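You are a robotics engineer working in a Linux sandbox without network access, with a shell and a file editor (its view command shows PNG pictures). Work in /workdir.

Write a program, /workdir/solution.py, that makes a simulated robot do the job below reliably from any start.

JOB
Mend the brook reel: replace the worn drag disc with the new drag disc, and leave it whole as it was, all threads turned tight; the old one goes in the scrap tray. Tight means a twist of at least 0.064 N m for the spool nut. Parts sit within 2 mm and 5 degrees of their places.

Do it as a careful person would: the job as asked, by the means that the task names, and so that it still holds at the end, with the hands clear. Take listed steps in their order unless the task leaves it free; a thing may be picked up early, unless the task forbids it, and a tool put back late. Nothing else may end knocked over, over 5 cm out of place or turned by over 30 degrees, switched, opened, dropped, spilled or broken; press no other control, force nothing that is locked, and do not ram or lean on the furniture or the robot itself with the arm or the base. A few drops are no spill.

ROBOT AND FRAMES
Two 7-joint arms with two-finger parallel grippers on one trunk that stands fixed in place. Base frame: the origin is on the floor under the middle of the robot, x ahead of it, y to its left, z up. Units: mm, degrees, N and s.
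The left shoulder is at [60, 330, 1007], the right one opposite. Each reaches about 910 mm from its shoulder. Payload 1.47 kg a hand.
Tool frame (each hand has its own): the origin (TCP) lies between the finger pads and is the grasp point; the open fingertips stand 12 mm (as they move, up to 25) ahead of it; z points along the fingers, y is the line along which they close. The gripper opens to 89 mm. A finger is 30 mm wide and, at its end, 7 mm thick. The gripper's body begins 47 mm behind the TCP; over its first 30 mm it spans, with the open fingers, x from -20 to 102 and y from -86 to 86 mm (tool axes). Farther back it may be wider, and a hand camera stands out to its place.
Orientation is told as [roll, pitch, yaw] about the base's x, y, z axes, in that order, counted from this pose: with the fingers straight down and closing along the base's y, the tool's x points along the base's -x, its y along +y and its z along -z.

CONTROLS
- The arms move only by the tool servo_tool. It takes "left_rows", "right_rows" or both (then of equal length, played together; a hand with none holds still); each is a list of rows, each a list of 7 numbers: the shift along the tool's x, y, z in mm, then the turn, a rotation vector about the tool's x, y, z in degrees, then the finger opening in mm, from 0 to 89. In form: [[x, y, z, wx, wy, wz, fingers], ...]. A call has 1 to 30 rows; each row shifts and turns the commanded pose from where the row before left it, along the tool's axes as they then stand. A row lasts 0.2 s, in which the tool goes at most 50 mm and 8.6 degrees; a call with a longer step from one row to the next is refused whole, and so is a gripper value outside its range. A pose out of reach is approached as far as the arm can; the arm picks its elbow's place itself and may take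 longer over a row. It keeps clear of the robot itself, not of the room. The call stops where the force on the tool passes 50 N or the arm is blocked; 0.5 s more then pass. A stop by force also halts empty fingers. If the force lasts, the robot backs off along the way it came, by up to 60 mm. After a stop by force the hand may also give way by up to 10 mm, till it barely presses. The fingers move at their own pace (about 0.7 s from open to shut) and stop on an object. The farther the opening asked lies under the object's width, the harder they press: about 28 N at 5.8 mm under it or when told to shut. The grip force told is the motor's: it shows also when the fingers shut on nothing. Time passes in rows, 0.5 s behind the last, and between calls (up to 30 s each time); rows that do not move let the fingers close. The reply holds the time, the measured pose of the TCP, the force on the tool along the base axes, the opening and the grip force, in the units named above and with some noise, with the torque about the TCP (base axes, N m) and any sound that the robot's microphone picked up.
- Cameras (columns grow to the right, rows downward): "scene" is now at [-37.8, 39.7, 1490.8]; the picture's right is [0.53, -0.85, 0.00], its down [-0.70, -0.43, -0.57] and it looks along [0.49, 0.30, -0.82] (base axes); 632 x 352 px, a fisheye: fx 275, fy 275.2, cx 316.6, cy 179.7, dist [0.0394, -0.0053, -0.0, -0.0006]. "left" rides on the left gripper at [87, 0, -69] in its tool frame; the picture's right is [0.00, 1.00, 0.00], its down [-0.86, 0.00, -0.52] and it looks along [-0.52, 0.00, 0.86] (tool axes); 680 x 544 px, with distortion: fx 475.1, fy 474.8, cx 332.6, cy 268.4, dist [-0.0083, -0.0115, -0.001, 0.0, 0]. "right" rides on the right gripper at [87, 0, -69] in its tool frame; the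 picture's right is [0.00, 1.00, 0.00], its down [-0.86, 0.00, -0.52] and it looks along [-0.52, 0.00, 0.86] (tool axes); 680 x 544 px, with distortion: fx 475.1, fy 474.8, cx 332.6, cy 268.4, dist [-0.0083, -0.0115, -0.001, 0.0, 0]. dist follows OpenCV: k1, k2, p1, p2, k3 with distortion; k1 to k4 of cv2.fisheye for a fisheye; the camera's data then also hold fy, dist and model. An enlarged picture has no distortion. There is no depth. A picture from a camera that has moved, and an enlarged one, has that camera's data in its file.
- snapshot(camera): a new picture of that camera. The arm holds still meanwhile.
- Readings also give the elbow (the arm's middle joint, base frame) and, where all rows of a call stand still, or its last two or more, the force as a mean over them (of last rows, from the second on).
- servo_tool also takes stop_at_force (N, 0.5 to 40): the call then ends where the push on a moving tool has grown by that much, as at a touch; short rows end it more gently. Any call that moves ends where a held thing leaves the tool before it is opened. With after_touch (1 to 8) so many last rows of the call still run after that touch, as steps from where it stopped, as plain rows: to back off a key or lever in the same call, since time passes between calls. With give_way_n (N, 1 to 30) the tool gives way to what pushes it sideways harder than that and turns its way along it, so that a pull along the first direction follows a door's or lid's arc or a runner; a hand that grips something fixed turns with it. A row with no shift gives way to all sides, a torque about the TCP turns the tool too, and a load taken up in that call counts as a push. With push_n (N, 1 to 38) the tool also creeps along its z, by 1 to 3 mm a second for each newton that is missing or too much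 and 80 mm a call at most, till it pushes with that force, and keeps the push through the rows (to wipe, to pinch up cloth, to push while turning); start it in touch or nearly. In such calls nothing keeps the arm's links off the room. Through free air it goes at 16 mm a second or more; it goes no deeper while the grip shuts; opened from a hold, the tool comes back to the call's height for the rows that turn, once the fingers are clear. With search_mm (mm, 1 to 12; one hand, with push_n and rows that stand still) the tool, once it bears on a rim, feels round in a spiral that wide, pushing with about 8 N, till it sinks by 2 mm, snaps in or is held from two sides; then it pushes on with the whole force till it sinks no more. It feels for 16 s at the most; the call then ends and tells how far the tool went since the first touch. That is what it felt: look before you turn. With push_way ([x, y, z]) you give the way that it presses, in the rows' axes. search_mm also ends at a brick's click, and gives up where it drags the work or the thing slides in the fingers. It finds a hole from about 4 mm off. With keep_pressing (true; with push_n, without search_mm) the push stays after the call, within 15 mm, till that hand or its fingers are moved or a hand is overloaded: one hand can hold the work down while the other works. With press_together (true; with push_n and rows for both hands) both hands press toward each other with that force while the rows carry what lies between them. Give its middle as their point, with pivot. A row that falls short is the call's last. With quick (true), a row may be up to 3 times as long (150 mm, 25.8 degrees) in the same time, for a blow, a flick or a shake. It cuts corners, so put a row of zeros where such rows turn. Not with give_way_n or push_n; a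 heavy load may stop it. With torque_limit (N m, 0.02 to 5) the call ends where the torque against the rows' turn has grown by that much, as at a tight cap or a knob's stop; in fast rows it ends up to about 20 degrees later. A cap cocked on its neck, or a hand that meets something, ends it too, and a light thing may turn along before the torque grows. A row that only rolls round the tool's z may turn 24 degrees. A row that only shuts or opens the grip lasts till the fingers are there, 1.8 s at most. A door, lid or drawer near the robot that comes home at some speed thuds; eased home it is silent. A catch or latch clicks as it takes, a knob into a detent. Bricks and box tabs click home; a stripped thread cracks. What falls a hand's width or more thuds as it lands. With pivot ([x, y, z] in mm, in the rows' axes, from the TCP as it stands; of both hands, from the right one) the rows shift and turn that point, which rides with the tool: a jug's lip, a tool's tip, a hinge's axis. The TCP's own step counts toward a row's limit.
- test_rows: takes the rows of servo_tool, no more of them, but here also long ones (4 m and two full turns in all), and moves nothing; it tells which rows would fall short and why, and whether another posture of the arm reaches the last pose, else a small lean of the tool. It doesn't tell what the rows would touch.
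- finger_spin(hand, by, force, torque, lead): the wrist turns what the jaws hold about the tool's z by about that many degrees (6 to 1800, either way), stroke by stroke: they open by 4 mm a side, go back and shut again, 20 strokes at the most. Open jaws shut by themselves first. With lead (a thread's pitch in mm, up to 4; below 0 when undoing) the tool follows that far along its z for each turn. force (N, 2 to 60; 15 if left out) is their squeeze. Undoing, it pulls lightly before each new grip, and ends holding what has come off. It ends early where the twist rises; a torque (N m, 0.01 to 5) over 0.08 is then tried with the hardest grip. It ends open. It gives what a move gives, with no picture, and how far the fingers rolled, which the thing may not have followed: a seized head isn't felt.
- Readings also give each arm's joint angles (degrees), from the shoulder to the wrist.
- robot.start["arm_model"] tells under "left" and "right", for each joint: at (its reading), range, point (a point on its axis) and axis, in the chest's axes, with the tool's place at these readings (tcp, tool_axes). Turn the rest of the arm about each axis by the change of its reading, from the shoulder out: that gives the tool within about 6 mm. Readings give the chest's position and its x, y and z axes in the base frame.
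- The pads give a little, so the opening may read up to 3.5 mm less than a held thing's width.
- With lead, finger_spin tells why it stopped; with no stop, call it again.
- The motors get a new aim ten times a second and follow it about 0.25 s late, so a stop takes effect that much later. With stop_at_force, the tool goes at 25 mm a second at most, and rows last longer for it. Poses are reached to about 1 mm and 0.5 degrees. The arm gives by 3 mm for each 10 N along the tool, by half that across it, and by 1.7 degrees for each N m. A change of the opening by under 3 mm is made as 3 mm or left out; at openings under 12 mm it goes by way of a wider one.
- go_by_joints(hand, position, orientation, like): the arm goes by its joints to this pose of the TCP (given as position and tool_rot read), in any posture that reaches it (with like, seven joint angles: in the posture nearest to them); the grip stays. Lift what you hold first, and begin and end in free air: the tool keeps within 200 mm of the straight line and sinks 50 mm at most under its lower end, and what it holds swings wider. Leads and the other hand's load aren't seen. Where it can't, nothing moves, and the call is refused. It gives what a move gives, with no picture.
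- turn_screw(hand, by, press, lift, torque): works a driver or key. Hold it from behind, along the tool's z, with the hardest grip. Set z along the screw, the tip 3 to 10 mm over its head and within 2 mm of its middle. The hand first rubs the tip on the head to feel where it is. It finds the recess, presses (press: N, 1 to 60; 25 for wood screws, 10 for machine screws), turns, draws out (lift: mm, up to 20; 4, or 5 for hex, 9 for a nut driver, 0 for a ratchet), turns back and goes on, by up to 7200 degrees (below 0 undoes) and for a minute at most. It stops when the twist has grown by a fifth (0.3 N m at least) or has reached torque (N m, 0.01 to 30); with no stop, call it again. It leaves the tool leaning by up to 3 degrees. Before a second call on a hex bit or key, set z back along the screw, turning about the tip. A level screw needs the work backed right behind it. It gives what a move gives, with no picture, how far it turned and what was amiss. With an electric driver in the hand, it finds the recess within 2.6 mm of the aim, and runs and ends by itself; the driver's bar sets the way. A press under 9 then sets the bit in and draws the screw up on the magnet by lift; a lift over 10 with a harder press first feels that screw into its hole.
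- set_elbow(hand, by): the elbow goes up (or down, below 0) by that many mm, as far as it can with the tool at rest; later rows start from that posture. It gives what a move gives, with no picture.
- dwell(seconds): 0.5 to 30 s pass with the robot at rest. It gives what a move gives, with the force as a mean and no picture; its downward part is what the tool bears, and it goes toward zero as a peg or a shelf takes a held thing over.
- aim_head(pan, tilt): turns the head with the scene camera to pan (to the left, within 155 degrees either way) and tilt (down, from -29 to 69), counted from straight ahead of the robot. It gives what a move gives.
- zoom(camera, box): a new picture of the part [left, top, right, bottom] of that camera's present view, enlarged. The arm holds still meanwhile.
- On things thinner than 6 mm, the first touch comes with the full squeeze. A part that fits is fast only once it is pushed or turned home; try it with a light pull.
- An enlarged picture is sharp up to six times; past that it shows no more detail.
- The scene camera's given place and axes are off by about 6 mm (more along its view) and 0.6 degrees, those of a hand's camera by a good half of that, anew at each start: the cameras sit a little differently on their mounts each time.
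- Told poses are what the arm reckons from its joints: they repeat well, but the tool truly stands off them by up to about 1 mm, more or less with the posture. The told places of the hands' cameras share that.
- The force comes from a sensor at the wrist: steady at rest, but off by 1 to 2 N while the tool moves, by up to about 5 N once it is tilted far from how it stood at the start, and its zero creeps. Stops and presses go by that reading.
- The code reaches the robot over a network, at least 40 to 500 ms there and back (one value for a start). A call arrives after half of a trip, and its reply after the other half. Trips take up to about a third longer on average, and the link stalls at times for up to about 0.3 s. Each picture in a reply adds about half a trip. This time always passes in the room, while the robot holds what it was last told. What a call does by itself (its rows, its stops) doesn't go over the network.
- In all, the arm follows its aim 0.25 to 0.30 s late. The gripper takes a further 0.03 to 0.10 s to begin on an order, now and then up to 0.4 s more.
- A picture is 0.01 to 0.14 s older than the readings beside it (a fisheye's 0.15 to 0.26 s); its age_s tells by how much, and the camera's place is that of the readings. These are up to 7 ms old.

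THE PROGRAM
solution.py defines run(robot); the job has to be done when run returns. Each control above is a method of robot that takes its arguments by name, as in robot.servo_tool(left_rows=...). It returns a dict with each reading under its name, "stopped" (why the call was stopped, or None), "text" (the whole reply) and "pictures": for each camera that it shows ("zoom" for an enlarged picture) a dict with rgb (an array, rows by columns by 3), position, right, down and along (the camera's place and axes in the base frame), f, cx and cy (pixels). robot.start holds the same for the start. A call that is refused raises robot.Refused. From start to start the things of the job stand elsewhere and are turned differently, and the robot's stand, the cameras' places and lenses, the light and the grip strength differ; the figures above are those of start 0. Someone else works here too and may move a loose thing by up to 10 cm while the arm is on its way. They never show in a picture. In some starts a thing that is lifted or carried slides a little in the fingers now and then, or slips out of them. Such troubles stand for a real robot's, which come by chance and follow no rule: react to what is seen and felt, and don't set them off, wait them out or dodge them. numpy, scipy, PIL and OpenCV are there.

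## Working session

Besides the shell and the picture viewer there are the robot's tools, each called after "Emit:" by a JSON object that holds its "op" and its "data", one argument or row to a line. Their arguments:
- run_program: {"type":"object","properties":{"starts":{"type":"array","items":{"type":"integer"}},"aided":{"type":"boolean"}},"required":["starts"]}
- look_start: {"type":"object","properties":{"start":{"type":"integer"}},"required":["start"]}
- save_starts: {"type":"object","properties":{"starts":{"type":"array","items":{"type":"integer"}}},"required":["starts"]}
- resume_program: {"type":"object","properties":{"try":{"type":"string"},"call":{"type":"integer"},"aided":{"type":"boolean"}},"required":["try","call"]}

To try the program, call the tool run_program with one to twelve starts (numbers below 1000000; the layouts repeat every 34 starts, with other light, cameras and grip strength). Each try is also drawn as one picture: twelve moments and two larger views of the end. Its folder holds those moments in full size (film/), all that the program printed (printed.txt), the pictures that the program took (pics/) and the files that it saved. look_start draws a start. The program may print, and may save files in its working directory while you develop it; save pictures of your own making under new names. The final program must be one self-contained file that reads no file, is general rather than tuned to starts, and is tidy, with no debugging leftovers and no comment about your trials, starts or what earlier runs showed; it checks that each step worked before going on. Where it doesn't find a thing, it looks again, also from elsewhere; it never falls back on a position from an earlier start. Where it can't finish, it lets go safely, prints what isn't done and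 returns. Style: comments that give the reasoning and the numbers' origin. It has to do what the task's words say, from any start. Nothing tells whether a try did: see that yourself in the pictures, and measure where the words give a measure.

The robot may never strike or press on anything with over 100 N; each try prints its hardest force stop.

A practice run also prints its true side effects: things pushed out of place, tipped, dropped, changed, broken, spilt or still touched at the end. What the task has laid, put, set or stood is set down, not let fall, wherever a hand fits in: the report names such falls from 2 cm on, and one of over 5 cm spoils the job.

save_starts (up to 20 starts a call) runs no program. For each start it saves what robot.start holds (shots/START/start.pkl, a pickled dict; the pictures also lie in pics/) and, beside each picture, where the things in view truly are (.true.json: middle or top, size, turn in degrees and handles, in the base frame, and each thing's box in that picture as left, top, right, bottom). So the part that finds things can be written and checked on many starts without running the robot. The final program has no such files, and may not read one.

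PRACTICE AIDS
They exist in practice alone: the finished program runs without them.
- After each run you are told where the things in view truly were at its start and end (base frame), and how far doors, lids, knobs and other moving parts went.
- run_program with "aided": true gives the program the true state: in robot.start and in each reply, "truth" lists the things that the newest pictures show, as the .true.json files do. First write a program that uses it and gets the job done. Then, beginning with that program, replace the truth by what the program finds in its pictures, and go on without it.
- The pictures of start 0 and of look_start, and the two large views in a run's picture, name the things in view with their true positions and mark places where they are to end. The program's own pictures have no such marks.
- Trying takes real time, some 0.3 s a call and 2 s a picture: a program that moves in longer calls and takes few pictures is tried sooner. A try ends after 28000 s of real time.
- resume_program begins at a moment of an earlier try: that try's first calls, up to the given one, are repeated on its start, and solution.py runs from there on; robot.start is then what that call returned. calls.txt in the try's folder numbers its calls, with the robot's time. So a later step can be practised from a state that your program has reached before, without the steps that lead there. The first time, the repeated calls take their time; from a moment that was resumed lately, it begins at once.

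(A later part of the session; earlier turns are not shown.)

Emit:
{"op": "run_program", "data": {
  "starts": [150,151,152,153,154,155,156,157,158,159,160,161]
}}

```text
start 150: the program ran to its end; ended at 619 s after 330 calls; force stops 0; side effects: none; picture: runs/030_start150/film.png
truly, at the start (base frame, mm): new drag disc middle [796.0, 181.0, 734.0], turned 164.0 degrees; reel spool middle [710.0, 95.0, 759.0], turned -130.0 degrees; spool nut middle [710.0, 95.0, 775.0], turned -90.0 degrees; scrap tray top [648.0, 231.0, 734.0], turned -76.0 degrees; scrap tray middle [648.0, 231.0, 741.0], turned -76.0 degrees; paste tub middle [610.0, 490.0, 746.0], turned -78.0 degrees; exhaust header middle [616.0, -255.0, 745.0], turned -80.0 degrees; reel frame middle [716.0, 95.0, 754.0], turned -90.0 degrees; leader packet middle [700.0, 484.0, 744.0], turned -98.0 degrees; wind deflector middle [615.0, -334.0, 739.0], turned -104.0 degrees; roll cage middle [700.0, -240.0, 753.0], turned -85.0 degrees
truly, at the end (base frame, mm): new drag disc middle [710.0, 95.0, 746.0], turned 161.0 degrees; reel spool middle [710.0, 95.0, 759.0], turned -129.0 degrees; spool nut middle [710.0, 95.0, 775.0], turned 173.0 degrees; worn drag disc middle [650.0, 232.0, 738.0], turned -83.0 degrees; scrap tray top [648.0, 231.0, 734.0], turned -76.0 degrees; wind deflector middle [615.0, -334.0, 739.0], turned -104.0 degrees; exhaust header middle [616.0, -255.0, 745.0], turned -80.0 degrees; small wing middle [608.0, -420.0, 738.0], turned -95.0 degrees; paste tub middle [610.0, 490.0, 746.0], turned -78.0 degrees; scrap tray middle [648.0, 231.0, 741.0], turned -76.0 degrees; racing seat middle [700.0, -325.0, 747.0], turned -100.0 degrees; roll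 cage middle [700.0, -240.0, 753.0], turned -85.0 degrees; fuel tank middle [700.0, -410.0, 737.0], turned -82.0 degrees; leader packet middle [700.0, 484.0, 744.0], turned -98.0 degrees; thin wheel middle [795.0, -327.0, 751.0], turned -90.0 degrees; thin wheel middle [795.0, -399.0, 751.0], turned -90.0 degrees
The reel is mended.

start 151: the program ran to its end; ended at 549 s after 318 calls; force stops 0; side effects: none; picture: runs/030_start151/film.png
truly, at the start (base frame, mm): new drag disc middle [713.0, -186.0, 734.0], turned -106.0 degrees; reel spool middle [710.0, -55.0, 759.0], turned -130.0 degrees; spool nut middle [710.0, -55.0, 775.0], turned -90.0 degrees; scrap tray top [666.0, 108.0, 734.0], turned -80.0 degrees; scrap tray middle [666.0, 108.0, 741.0], turned -80.0 degrees; paste tub middle [610.0, 340.0, 746.0], turned -78.0 degrees; exhaust header middle [616.0, -405.0, 745.0], turned -80.0 degrees
truly, at the end (base frame, mm): reel spool middle [711.0, -54.0, 759.0], turned -131.0 degrees; spool nut middle [711.0, -55.0, 775.0], turned 81.0 degrees; worn drag disc middle [668.0, 110.0, 738.0], turned -68.0 degrees; scrap tray top [666.0, 108.0, 734.0], turned -80.0 degrees; paste tub middle [610.0, 340.0, 746.0], turned -78.0 degrees; exhaust header middle [616.0, -405.0, 745.0], turned -80.0 degrees; wind deflector middle [615.0, -484.0, 739.0], turned -104.0 degrees; leader packet middle [700.0, 334.0, 744.0], turned -98.0 degrees; roll cage middle [700.0, -390.0, 753.0], turned -85.0 degrees; brown carton back bottom flap middle [604.0, 540.0, 741.0], turned to 0.0 degrees (shut 90.0, open 0.0); racing seat middle [700.0, -475.0, 747.0], turned -100.0 degrees; small wing middle [608.0, -570.0, 738.0], turned -95.0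 degrees; scrap tray middle [666.0, 108.0, 741.0], turned -80.0 degrees; brown carton back wall middle [685.0, 540.0, 741.0], turned to 178.0 degrees (shut 90.0, open 0.0); fuel tank middle [700.0, -560.0, 737.0], turned -82.0 degrees; nymph case middle [800.0, 338.0, 743.0], turned -84.0 degrees
truly, parts that move: brown carton right bottom flap turns from 90 (shut) to 0 (open) degrees: -0 at the start, -0 to -0 on the way, -0 at the end; brown carton back bottom flap turns from 90 (shut) to 0 (open) degrees: 0 at the start, 0 to 0 on the way, 0 at the end; brown carton right wall turns from 90 (shut) to 0 (open) degrees: 2 at the start, 2 to 2 on the way, 2 at the end; brown carton back wall turns from 90 (shut) to 0 (open) degrees: 178 at the start, 178 to 178 on the way, 178 at the end; brown carton right top flap turns from 90 (shut) to 0 (open) degrees: -0 at the start, -0 to -0 on the way, -0 at the end; brown carton back top flap turns from 90 (shut) to 0 (open) degrees: 0 at the start, 0 to 0 on the way, 0 at the end
The reel is mended.

start 152: the program ran to its end; ended at 588 s after 366 calls; force stops 0; side effects: none; picture: runs/030_start152/film.png
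truly, at the start (base frame, mm): new drag disc middle [701.0, -182.0, 734.0], turned -125.0 degrees; reel spool middle [710.0, 45.0, 759.0], turned -130.0 degrees; spool nut middle [710.0, 45.0, 775.0], turned -90.0 degrees; scrap tray top [680.0, 254.0, 734.0], turned -82.0 degrees; exhaust header middle [616.0, -305.0, 745.0], turned -80.0 degrees; wind deflector middle [615.0, -384.0, 739.0], turned -104.0 degrees; roll cage middle [700.0, -290.0, 753.0], turned -85.0 degrees; racing seat middle [700.0, -375.0, 747.0], turned -100.0 degrees; small wing middle [608.0, -470.0, 738.0], turned -95.0 degrees; scrap tray middle [680.0, 254.0, 741.0], turned -82.0 degrees; parachute pack middle [795.0, -290.0, 739.0], turned -75.0 degrees; fuel tank middle [700.0, -460.0, 737.0], turned -82.0 degrees; thin wheel middle [795.0, -377.0, 751.0], turned -90.0 degrees; reel frame middle [716.0, 45.0, 754.0], turned -90.0 degrees; paste tub middle [610.0, 440.0, 746.0], turned -78.0 degrees
truly, at the end (base frame, mm): reel spool middle [710.0, 46.0, 759.0], turned -130.0 degrees; spool nut middle [710.0, 46.0, 775.0], turned 152.0 degrees; worn drag disc middle [682.0, 254.0, 738.0], turned -78.0 degrees; scrap tray top [680.0, 254.0, 734.0], turned -82.0 degrees; exhaust header middle [616.0, -305.0, 745.0], turned -80.0 degrees; wind deflector middle [615.0, -384.0, 739.0], turned -104.0 degrees; paste tub middle [610.0, 440.0, 746.0], turned -78.0 degrees; small wing middle [608.0, -470.0, 738.0], turned -95.0 degrees; roll cage middle [700.0, -290.0, 753.0], turned -85.0 degrees; scrap tray middle [680.0, 254.0, 741.0], turned -82.0 degrees; racing seat middle [700.0, -375.0, 747.0], turned -100.0 degrees; leader packet middle [700.0, 434.0, 744.0], turned -98.0 degrees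; fuel tank middle [700.0, -460.0, 737.0], turned -82.0 degrees; thin wheel middle [795.0, -377.0, 751.0], turned -90.0 degrees; parachute pack middle [795.0, -290.0, 739.0], turned -75.0 degrees; brown carton back bottom flap middle [604.0, 640.0, 741.0], turned to 0.0 degrees (shut 90.0, open 0.0)
truly, parts that move: brown carton back bottom flap turns from 90 (shut) to 0 (open) degrees: 0 at the start, 0 to 0 on the way, 0 at the end; brown carton right top flap turns from 90 (shut) to 0 (open) degrees: -0 at the start, -0 to -0 on the way, -0 at the end; brown carton back wall turns from 90 (shut) to 0 (open) degrees: 178 at the start, 178 to 178 on the way, 178 at the end
Trying again: the new drag disc is not in the fingers.
Trying again: the spool is not in the fingers.
The reel is mended.

start 153: the program ran to its end; ended at 561 s after 331 calls; force stops 0; side effects: none; picture: runs/030_start153/film.png
truly, at the start (base frame, mm): new drag disc middle [710.0, -136.0, 734.0], turned -70.0 degrees; reel spool middle [710.0, -55.0, 759.0], turned -130.0 degrees; spool nut middle [710.0, -55.0, 775.0], turned -90.0 degrees; scrap tray top [676.0, 154.0, 734.0], turned -75.0 degrees; exhaust header middle [616.0, -405.0, 745.0], turned -80.0 degrees; roll cage middle [700.0, -390.0, 753.0], turned -85.0 degrees; wind deflector middle [615.0, -484.0, 739.0], turned -104.0 degrees; racing seat middle [700.0, -475.0, 747.0], turned -100.0 degrees; parachute pack middle [795.0, -390.0, 739.0], turned -75.0 degrees; thin wheel middle [795.0, -477.0, 751.0], turned -90.0 degrees; small wing middle [608.0, -570.0, 738.0], turned -95.0 degrees; scrap tray middle [676.0, 154.0, 741.0], turned -75.0 degrees; fuel tank middle [700.0, -560.0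, 737.0], turned -82.0 degrees; reel frame middle [716.0, -55.0, 754.0], turned -90.0 degrees; paste tub middle [610.0, 340.0, 746.0], turned -78.0 degrees; thin wheel middle [795.0, -549.0, 751.0], turned -90.0 degrees
truly, at the end (base frame, mm): reel spool middle [710.0, -54.0, 759.0], turned -131.0 degrees; spool nut middle [710.0, -55.0, 775.0], turned 73.0 degrees; worn drag disc middle [679.0, 157.0, 738.0], turned -69.0 degrees; scrap tray top [676.0, 154.0, 734.0], turned -75.0 degrees; paste tub middle [610.0, 340.0, 746.0], turned -78.0 degrees; exhaust header middle [616.0, -405.0, 745.0], turned -80.0 degrees; wind deflector middle [615.0, -484.0, 739.0], turned -104.0 degrees; leader packet middle [700.0, 334.0, 744.0], turned -98.0 degrees; roll cage middle [700.0, -390.0, 753.0], turned -85.0 degrees; brown carton back bottom flap middle [604.0, 540.0, 741.0], turned to 0.0 degrees (shut 90.0, open 0.0); racing seat middle [700.0, -475.0, 747.0], turned -100.0 degrees; scrap tray middle [676.0, 154.0, 741.0], turned -75.0 degrees; small wing middle [608.0, -570.0, 738.0], turned -95.0 degrees; brown carton back wall middle [685.0, 540.0, 741.0], turned to 178.0 degrees (shut 90.0, open 0.0); fuel tank middle [700.0, -560.0, 737.0], turned -82.0 degrees; nymph case middle [800.0, 338.0, 743.0], turned -84.0 degrees
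truly, parts that move: brown carton right bottom flap turns from 90 (shut) to 0 (open) degrees: -0 at the start, -0 to -0 on the way, -0 at the end; brown carton back bottom flap turns from 90 (shut) to 0 (open) degrees: 0 at the start, 0 to 0 on the way, 0 at the end; brown carton right wall turns from 90 (shut) to 0 (open) degrees: 2 at the start, 2 to 2 on the way, 2 at the end; brown carton back wall turns from 90 (shut) to 0 (open) degrees: 178 at the start, 178 to 178 on the way, 178 at the end; brown carton back top flap turns from 90 (shut) to 0 (open) degrees: 0 at the start, 0 to 0 on the way, 0 at the end
The reel is mended.

start 154: the program ran to its end; ended at 525 s after 322 calls; force stops 0; side effects: none; picture: runs/030_start154/film.png
truly, at the start (base frame, mm): new drag disc middle [637.0, 18.0, 734.0], turned -73.0 degrees; reel spool middle [710.0, 145.0, 759.0], turned -130.0 degrees; spool nut middle [710.0, 145.0, 775.0], turned -90.0 degrees; scrap tray top [682.0, 344.0, 734.0], turned -74.0 degrees; exhaust header middle [616.0, -205.0, 745.0], turned -80.0 degrees; roll cage middle [700.0, -190.0, 753.0], turned -85.0 degrees; wind deflector middle [615.0, -284.0, 739.0], turned -104.0 degrees; racing seat middle [700.0, -275.0, 747.0], turned -100.0 degrees; small wing middle [608.0, -370.0, 738.0], turned -95.0 degrees; parachute pack middle [795.0, -190.0, 739.0], turned -75.0 degrees; reel frame middle [716.0, 145.0, 754.0], turned -90.0 degrees; thin wheel middle [795.0, -277.0, 751.0], turned -90.0 degrees; fuel tank middle [700.0, -360.0, 737.0], turned -82.0 degrees; scrap tray middle [682.0, 344.0, 741.0], turned -74.0 degrees
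truly, at the end (base frame, mm): new drag disc middle [711.0, 145.0, 746.0], turned -23.0 degrees; reel spool middle [711.0, 146.0, 759.0], turned -133.0 degrees; spool nut middle [711.0, 145.0, 775.0], turned 166.0 degrees; worn drag disc middle [684.0, 346.0, 738.0], turned -72.0 degrees; scrap tray top [682.0, 345.0, 734.0], turned -74.0 degrees; small wing middle [608.0, -370.0, 738.0], turned -95.0 degrees; wind deflector middle [615.0, -284.0, 739.0], turned -104.0 degrees; exhaust header middle [616.0, -205.0, 745.0], turned -80.0 degrees; scrap tray middle [682.0, 345.0, 741.0], turned -74.0 degrees; racing seat middle [700.0, -275.0, 747.0], turned -100.0 degrees; fuel tank middle [700.0, -360.0, 737.0], turned -82.0 degrees; paste tub middle [610.0, 540.0, 746.0], turned -78.0 degrees; roll cage middle [700.0, -190.0, 753.0], turned -85.0 degrees; leader packet middle [700.0, 534.0, 744.0], turned -98.0 degrees; reel frame middle [717.0, 145.0, 754.0], turned -92.0 degrees; thin wheel middle [795.0, -349.0, 751.0], turned -90.0 degrees
truly, parts that move: brown carton right wall turns from 90 (shut) to 0 (open) degrees: 2 at the start, 2 to 2 on the way, 2 at the end
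The reel is mended.

start 155: the program ran to its end; ended at 639 s after 398 calls; force stops 0; side effects: none; picture: runs/030_start155/film.png
truly, at the start (base frame, mm): new drag disc middle [739.0, -162.0, 734.0], turned -20.0 degrees; reel spool middle [710.0, 45.0, 759.0], turned -130.0 degrees; spool nut middle [710.0, 45.0, 775.0], turned -90.0 degrees; scrap tray top [699.0, 193.0, 734.0], turned -50.0 degrees; paste tub middle [610.0, 440.0, 746.0], turned -78.0 degrees; exhaust header middle [616.0, -305.0, 745.0], turned -80.0 degrees; scrap tray middle [699.0, 193.0, 741.0], turned -50.0 degrees; roll cage middle [700.0, -290.0, 753.0], turned -85.0 degrees; leader packet middle [700.0, 434.0, 744.0], turned -98.0 degrees; wind deflector middle [615.0, -384.0, 739.0], turned -104.0 degrees
truly, at the end (base frame, mm): reel spool middle [711.0, 46.0, 759.0], turned -130.0 degrees; spool nut middle [711.0, 45.0, 775.0], turned -179.0 degrees; worn drag disc middle [702.0, 194.0, 738.0], turned -86.0 degrees; scrap tray top [699.0, 193.0, 734.0], turned -50.0 degrees; exhaust header middle [616.0, -305.0, 745.0], turned -80.0 degrees; wind deflector middle [615.0, -384.0, 739.0], turned -104.0 degrees; paste tub middle [610.0, 440.0, 746.0], turned -78.0 degrees; small wing middle [608.0, -470.0, 738.0], turned -95.0 degrees; roll cage middle [700.0, -290.0, 753.0], turned -85.0 degrees; racing seat middle [700.0, -375.0, 747.0], turned -100.0 degrees; leader packet middle [700.0, 434.0, 744.0], turned -98.0 degrees; fuel tank middle [700.0, -460.0, 737.0], turned -82.0 degrees; scrap tray middle [699.0, 193.0, 741.0], turned -50.0 degrees; thin wheel middle [795.0, -377.0, 751.0], turned -90.0 degrees; parachute pack middle [795.0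, -290.0, 739.0], turned -75.0 degrees; brown carton back bottom flap middle [604.0, 640.0, 741.0], turned to 0.0 degrees (shut 90.0, open 0.0)
truly, parts that move: brown carton right bottom flap turns from 90 (shut) to 0 (open) degrees: -0 at the start, -0 to -0 on the way, -0 at the end; brown carton back bottom flap turns from 90 (shut) to 0 (open) degrees: 0 at the start, 0 to 0 on the way, 0 at the end; brown carton right wall turns from 90 (shut) to 0 (open) degrees: 2 at the start, 2 to 2 on the way, 2 at the end
Trying again: the new drag disc is not in the fingers.
The reel is mended.

start 156: the program ran to its end; ended at 512 s after 309 calls; force stops 0; side effects: none; picture: runs/030_start156/film.png
truly, at the start (base frame, mm): new drag disc middle [733.0, -207.0, 734.0], turned -42.0 degrees; reel spool middle [710.0, -55.0, 759.0], turned -130.0 degrees; spool nut middle [710.0, -55.0, 775.0], turned -90.0 degrees; scrap tray top [630.0, 71.0, 734.0], turned -104.0 degrees; exhaust header middle [616.0, -405.0, 745.0], turned -80.0 degrees; roll cage middle [700.0, -390.0, 753.0], turned -85.0 degrees; wind deflector middle [615.0, -484.0, 739.0], turned -104.0 degrees; racing seat middle [700.0, -475.0, 747.0], turned -100.0 degrees; parachute pack middle [795.0, -390.0, 739.0], turned -75.0 degrees; small wing middle [608.0, -570.0, 738.0], turned -95.0 degrees; scrap tray middle [630.0, 71.0, 741.0], turned -104.0 degrees; thin wheel middle [795.0, -477.0, 751.0], turned -90.0 degrees; fuel tank middle [700.0, -560.0, 737.0], turned -82.0 degrees; paste tub middle [610.0, 340.0, 746.0], turned -78.0 degrees; reel frame middle [716.0, -55.0, 754.0], turned -90.0 degrees; thin wheel middle [795.0, -549.0, 751.0], turned -90.0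 degrees
truly, at the end (base frame, mm): new drag disc middle [709.0, -55.0, 746.0], turned -37.0 degrees; reel spool middle [709.0, -55.0, 759.0], turned -133.0 degrees; spool nut middle [709.0, -55.0, 775.0], turned 84.0 degrees; worn drag disc middle [632.0, 72.0, 738.0], turned -68.0 degrees; scrap tray top [630.0, 71.0, 734.0], turned -104.0 degrees; paste tub middle [610.0, 340.0, 746.0], turned -78.0 degrees; exhaust header middle [616.0, -405.0, 745.0], turned -80.0 degrees; wind deflector middle [615.0, -484.0, 739.0], turned -104.0 degrees; leader packet middle [700.0, 334.0, 744.0], turned -98.0 degrees; roll cage middle [700.0, -390.0, 753.0], turned -85.0 degrees; brown carton back bottom flap middle [604.0, 540.0, 741.0], turned to 0.0 degrees (shut 90.0, open 0.0); racing seat middle [700.0, -475.0, 747.0], turned -100.0 degrees; small wing middle [608.0, -570.0, 738.0], turned -95.0 degrees; brown carton back wall middle [685.0, 540.0, 741.0], turned to 178.0 degrees (shut 90.0, open 0.0); scrap tray middle [630.0, 71.0, 741.0], turned -104.0 degrees; fuel tank middle [700.0, -560.0, 737.0], turned -82.0 degrees
truly, parts that move: brown carton right bottom flap turns from 90 (shut) to 0 (open) degrees: -0 at the start, -0 to -0 on the way, -0 at the end; brown carton back bottom flap turns from 90 (shut) to 0 (open) degrees: 0 at the start, 0 to 0 on the way, 0 at the end; brown carton right wall turns from 90 (shut) to 0 (open) degrees: 2 at the start, 2 to 2 on the way, 2 at the end; brown carton back wall turns from 90 (shut) to 0 (open) degrees: 178 at the start, 178 to 178 on the way, 178 at the end
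The reel is mended.

start 157: the program ran to its end; ended at 639 s after 330 calls; force stops 0; side effects: none; picture: runs/030_start157/film.png
truly, at the start (base frame, mm): new drag disc middle [742.0, -214.0, 734.0], turned 30.0 degrees; reel spool middle [710.0, -55.0, 759.0], turned -130.0 degrees; scrap tray top [688.0, 135.0, 734.0], turned -65.0 degrees; exhaust header middle [616.0, -405.0, 745.0], turned -80.0 degrees; paste tub middle [610.0, 340.0, 746.0], turned -78.0 degrees; scrap tray middle [688.0, 135.0, 741.0], turned -65.0 degrees; wind deflector middle [615.0, -484.0, 739.0], turned -104.0 degrees; roll cage middle [700.0, -390.0, 753.0], turned -85.0 degrees; leader packet middle [700.0, 334.0, 744.0], turned -98.0 degrees
truly, at the end (base frame, mm): reel spool middle [710.0, -55.0, 759.0], turned -134.0 degrees; spool nut middle [710.0, -55.0, 775.0], turned 82.0 degrees; worn drag disc middle [691.0, 136.0, 738.0], turned -73.0 degrees; scrap tray top [688.0, 135.0, 734.0], turned -65.0 degrees; paste tub middle [610.0, 340.0, 746.0], turned -78.0 degrees; exhaust header middle [616.0, -405.0, 745.0], turned -80.0 degrees; wind deflector middle [615.0, -484.0, 739.0], turned -104.0 degrees; leader packet middle [700.0, 334.0, 744.0], turned -98.0 degrees; roll cage middle [700.0, -390.0, 753.0], turned -85.0 degrees; brown carton back bottom flap middle [604.0, 540.0, 741.0], turned to 0.0 degrees (shut 90.0, open 0.0); racing seat middle [700.0, -475.0, 747.0], turned -100.0 degrees; small wing middle [608.0, -570.0, 738.0], turned -95.0 degrees; scrap tray middle [688.0, 135.0, 741.0], turned -65.0 degrees; brown carton back wall middle [685.0, 540.0, 741.0], turned to 178.0 degrees (shut 90.0, open 0.0); fuel tank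 middle [700.0, -560.0, 737.0], turned -82.0 degrees; nymph case middle [800.0, 338.0, 743.0], turned -84.0 degrees
truly, parts that move: brown carton right bottom flap turns from 90 (shut) to 0 (open) degrees: -0 at the start, -0 to -0 on the way, -0 at the end; brown carton back bottom flap turns from 90 (shut) to 0 (open) degrees: 0 at the start, 0 to 0 on the way, 0 at the end; brown carton right wall turns from 90 (shut) to 0 (open) degrees: 2 at the start, 2 to 2 on the way, 2 at the end; brown carton back wall turns from 90 (shut) to 0 (open) degrees: 178 at the start, 178 to 178 on the way, 178 at the end
The reel is mended.

start 158: the program ran to its end; ended at 591 s after 314 calls; force stops 0; side effects: none; picture: runs/030_start158/film.png
truly, at the start (base frame, mm): new drag disc middle [725.0, -209.0, 734.0], turned 38.0 degrees; reel spool middle [710.0, -55.0, 759.0], turned -130.0 degrees; spool nut middle [710.0, -55.0, 775.0], turned -90.0 degrees; scrap tray top [627.0, 130.0, 734.0], turned -58.0 degrees; exhaust header middle [616.0, -405.0, 745.0], turned -80.0 degrees; roll cage middle [700.0, -390.0, 753.0], turned -85.0 degrees; wind deflector middle [615.0, -484.0, 739.0], turned -104.0 degrees; scrap tray middle [627.0, 130.0, 741.0], turned -58.0 degrees; racing seat middle [700.0, -475.0, 747.0], turned -100.0 degrees; small wing middle [608.0, -570.0, 738.0], turned -95.0 degrees; parachute pack middle [795.0, -390.0, 739.0], turned -75.0 degrees; fuel tank middle [700.0, -560.0, 737.0], turned -82.0 degrees; paste tub middle [610.0, 340.0, 746.0], turned -78.0 degrees; thin wheel middle [795.0, -477.0, 751.0], turned -90.0 degrees; reel frame middle [716.0, -55.0, 754.0], turned -90.0 degrees; leader packet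 middle [700.0, 334.0, 744.0], turned -98.0 degrees
truly, at the end (base frame, mm): reel spool middle [709.0, -54.0, 759.0], turned -131.0 degrees; spool nut middle [709.0, -55.0, 775.0], turned 79.0 degrees; worn drag disc middle [629.0, 133.0, 738.0], turned -65.0 degrees; scrap tray top [627.0, 131.0, 734.0], turned -58.0 degrees; paste tub middle [610.0, 340.0, 746.0], turned -78.0 degrees; exhaust header middle [616.0, -405.0, 745.0], turned -80.0 degrees; wind deflector middle [615.0, -484.0, 739.0], turned -104.0 degrees; leader packet middle [700.0, 334.0, 744.0], turned -98.0 degrees; roll cage middle [700.0, -390.0, 753.0], turned -85.0 degrees; brown carton back bottom flap middle [604.0, 540.0, 741.0], turned to 0.0 degrees (shut 90.0, open 0.0); scrap tray middle [627.0, 131.0, 741.0], turned -58.0 degrees; racing seat middle [700.0, -475.0, 747.0], turned -100.0 degrees; small wing middle [608.0, -570.0, 738.0], turned -95.0 degrees; brown carton back wall middle [685.0, 540.0, 741.0], turned to 178.0 degrees (shut 90.0, open 0.0); fuel tank middle [700.0, -560.0, 737.0], turned -82.0 degrees; nymph case middle [800.0, 338.0, 743.0], turned -84.0 degrees
truly, parts that move: brown carton right bottom flap turns from 90 (shut) to 0 (open) degrees: -0 at the start, -0 to -0 on the way, -0 at the end; brown carton back bottom flap turns from 90 (shut) to 0 (open) degrees: 0 at the start, 0 to 0 on the way, 0 at the end; brown carton right wall turns from 90 (shut) to 0 (open) degrees: 2 at the start, 2 to 2 on the way, 2 at the end; brown carton back wall turns from 90 (shut) to 0 (open) degrees: 178 at the start, 178 to 178 on the way, 178 at the end; brown carton back top flap turns from 90 (shut) to 0 (open) degrees: 0 at the start, 0 to 0 on the way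, 0 at the end
The reel is mended.

start 159: the program ran to its end; ended at 603 s after 345 calls; force stops 0; side effects: none; picture: runs/030_start159/film.png
truly, at the start (base frame, mm): new drag disc middle [699.0, -146.0, 734.0], turned -145.0 degrees; reel spool middle [710.0, 45.0, 759.0], turned -130.0 degrees; spool nut middle [710.0, 45.0, 775.0], turned -90.0 degrees; scrap tray top [597.0, 132.0, 734.0], turned -82.0 degrees; exhaust header middle [616.0, -305.0, 745.0], turned -80.0 degrees; scrap tray middle [597.0, 132.0, 741.0], turned -82.0 degrees; roll cage middle [700.0, -290.0, 753.0], turned -85.0 degrees; wind deflector middle [615.0, -384.0, 739.0], turned -104.0 degrees; reel frame middle [716.0, 45.0, 754.0], turned -90.0 degrees; paste tub middle [610.0, 440.0, 746.0], turned -78.0 degrees; racing seat middle [700.0, -375.0, 747.0], turned -100.0 degrees
truly, at the end (base frame, mm): new drag disc middle [709.0, 45.0, 746.0], turned -110.0 degrees; reel spool middle [709.0, 45.0, 759.0], turned -130.0 degrees; spool nut middle [710.0, 45.0, 775.0], turned -176.0 degrees; worn drag disc middle [597.0, 134.0, 738.0], turned -96.0 degrees; scrap tray top [597.0, 132.0, 734.0], turned -82.0 degrees; exhaust header middle [616.0, -305.0, 745.0], turned -80.0 degrees; wind deflector middle [615.0, -384.0, 739.0], turned -104.0 degrees; paste tub middle [610.0, 440.0, 746.0], turned -78.0 degrees; small wing middle [608.0, -470.0, 738.0], turned -95.0 degrees; roll cage middle [700.0, -290.0, 753.0], turned -85.0 degrees; racing seat middle [700.0, -375.0, 747.0], turned -100.0 degrees; scrap tray middle [597.0, 132.0, 741.0], turned -82.0 degrees; leader packet middle [700.0, 434.0, 744.0], turned -98.0 degrees; fuel tank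 middle [700.0, -460.0, 737.0], turned -82.0 degrees; thin wheel middle [795.0, -377.0, 751.0], turned -90.0 degrees; parachute pack middle [795.0, -290.0, 739.0], turned -75.0 degrees
truly, parts that move: brown carton right bottom flap turns from 90 (shut) to 0 (open) degrees: -0 at the start, -0 to -0 on the way, -0 at the end; brown carton back bottom flap turns from 90 (shut) to 0 (open) degrees: 0 at the start, 0 to 0 on the way, 0 at the end; brown carton right wall turns from 90 (shut) to 0 (open) degrees: 2 at the start, 2 to 2 on the way, 2 at the end
The reel is mended.

start 160: the program ran to its end; ended at 553 s after 298 calls; force stops 0; side effects: none; picture: runs/030_start160/film.png
truly, at the start (base frame, mm): new drag disc middle [711.0, 193.0, 734.0], turned -76.0 degrees; reel spool middle [710.0, 95.0, 759.0], turned -130.0 degrees; scrap tray top [612.0, 286.0, 734.0], turned -120.0 degrees; scrap tray middle [612.0, 286.0, 741.0], turned -120.0 degrees; paste tub middle [610.0, 490.0, 746.0], turned -78.0 degrees; exhaust header middle [616.0, -255.0, 745.0], turned -80.0 degrees; leader packet middle [700.0, 484.0, 744.0], turned -98.0 degrees; roll cage middle [700.0, -240.0, 753.0], turned -85.0 degrees; wind deflector middle [615.0, -334.0, 739.0], turned -104.0 degrees; reel frame middle [716.0, 95.0, 754.0], turned -90.0 degrees; racing seat middle [700.0, -325.0, 747.0], turned -100.0 degrees; nymph case middle [800.0, 488.0, 743.0], turned -84.0 degrees; brown carton right bottom flap middle [608.0, 660.0, 734.0], turned to -0.0 degrees (shut 90.0, open 0.0)
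truly, at the end (base frame, mm): new drag disc middle [710.0, 95.0, 746.0], turned -79.0 degrees; reel spool middle [710.0, 95.0, 759.0], turned -130.0 degrees; spool nut middle [710.0, 95.0, 775.0], turned -178.0 degrees; worn drag disc middle [613.0, 288.0, 738.0], turned -77.0 degrees; scrap tray top [613.0, 286.0, 734.0], turned -120.0 degrees; wind deflector middle [615.0, -334.0, 739.0], turned -104.0 degrees; scrap tray middle [613.0, 286.0, 741.0], turned -120.0 degrees; exhaust header middle [616.0, -255.0, 745.0], turned -80.0 degrees; small wing middle [608.0, -420.0, 738.0], turned -95.0 degrees; paste tub middle [610.0, 490.0, 746.0], turned -78.0 degrees; racing seat middle [700.0, -325.0, 747.0], turned -100.0 degrees; roll cage middle [700.0, -240.0, 753.0], turned -85.0 degrees; fuel tank middle [700.0, -410.0, 737.0], turned -82.0 degrees; leader packet middle [700.0, 484.0, 744.0], turned -98.0 degrees; thin wheel middle [795.0, -327.0, 751.0], turned -90.0 degrees; thin wheel middle [795.0, -399.0, 751.0], turned -90.0 degrees
truly, parts that move: brown carton right bottom flap turns from 90 (shut) to 0 (open) degrees: -0 at the start, -0 to -0 on the way, -0 at the end
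The reel is mended.

start 161: the program ran to its end; ended at 553 s after 351 calls; force stops 0; side effects: none; picture: runs/030_start161/film.png
truly, at the start (base frame, mm): new drag disc middle [691.0, -166.0, 734.0], turned -42.0 degrees; reel spool middle [710.0, -55.0, 759.0], turned -130.0 degrees; spool nut middle [710.0, -55.0, 775.0], turned -90.0 degrees; scrap tray top [664.0, 167.0, 734.0], turned -58.0 degrees; scrap tray middle [664.0, 167.0, 741.0], turned -58.0 degrees; paste tub middle [610.0, 340.0, 746.0], turned -78.0 degrees; reel frame middle [716.0, -55.0, 754.0], turned -90.0 degrees; leader packet middle [700.0, 334.0, 744.0], turned -98.0 degrees; exhaust header middle [616.0, -405.0, 745.0], turned -80.0 degrees
truly, at the end (base frame, mm): reel spool middle [710.0, -54.0, 759.0], turned -132.0 degrees; spool nut middle [710.0, -55.0, 775.0], turned 79.0 degrees; worn drag disc middle [667.0, 168.0, 738.0], turned -70.0 degrees; scrap tray top [664.0, 167.0, 734.0], turned -58.0 degrees; paste tub middle [610.0, 340.0, 746.0], turned -78.0 degrees; exhaust header middle [616.0, -405.0, 745.0], turned -80.0 degrees; wind deflector middle [615.0, -484.0, 739.0], turned -104.0 degrees; leader packet middle [700.0, 334.0, 744.0], turned -98.0 degrees; roll cage middle [700.0, -390.0, 753.0], turned -85.0 degrees; brown carton back bottom flap middle [604.0, 540.0, 741.0], turned to 0.0 degrees (shut 90.0, open 0.0); scrap tray middle [664.0, 167.0, 741.0], turned -58.0 degrees; racing seat middle [700.0, -475.0, 747.0], turned -100.0 degrees; small wing middle [608.0, -570.0, 738.0], turned -95.0 degrees; brown carton back wall middle [685.0, 540.0, 741.0], turned to 178.0 degrees (shut 90.0, open 0.0); fuel tank middle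 [700.0, -560.0, 737.0], turned -82.0 degrees; nymph case middle [800.0, 338.0, 743.0], turned -84.0 degrees
truly, parts that move: brown carton right bottom flap turns from 90 (shut) to 0 (open) degrees: -0 at the start, -0 to -0 on the way, -0 at the end; brown carton back bottom flap turns from 90 (shut) to 0 (open) degrees: 0 at the start, 0 to 0 on the way, 0 at the end; brown carton right wall turns from 90 (shut) to 0 (open) degrees: 2 at the start, 2 to 2 on the way, 2 at the end; brown carton back wall turns from 90 (shut) to 0 (open) degrees: 178 at the start, 178 to 178 on the way, 178 at the end; brown carton right top flap turns from 90 (shut) to 0 (open) degrees: -0 at the start, -0 to -0 on the way, -0 at the end
The reel is mended.
```

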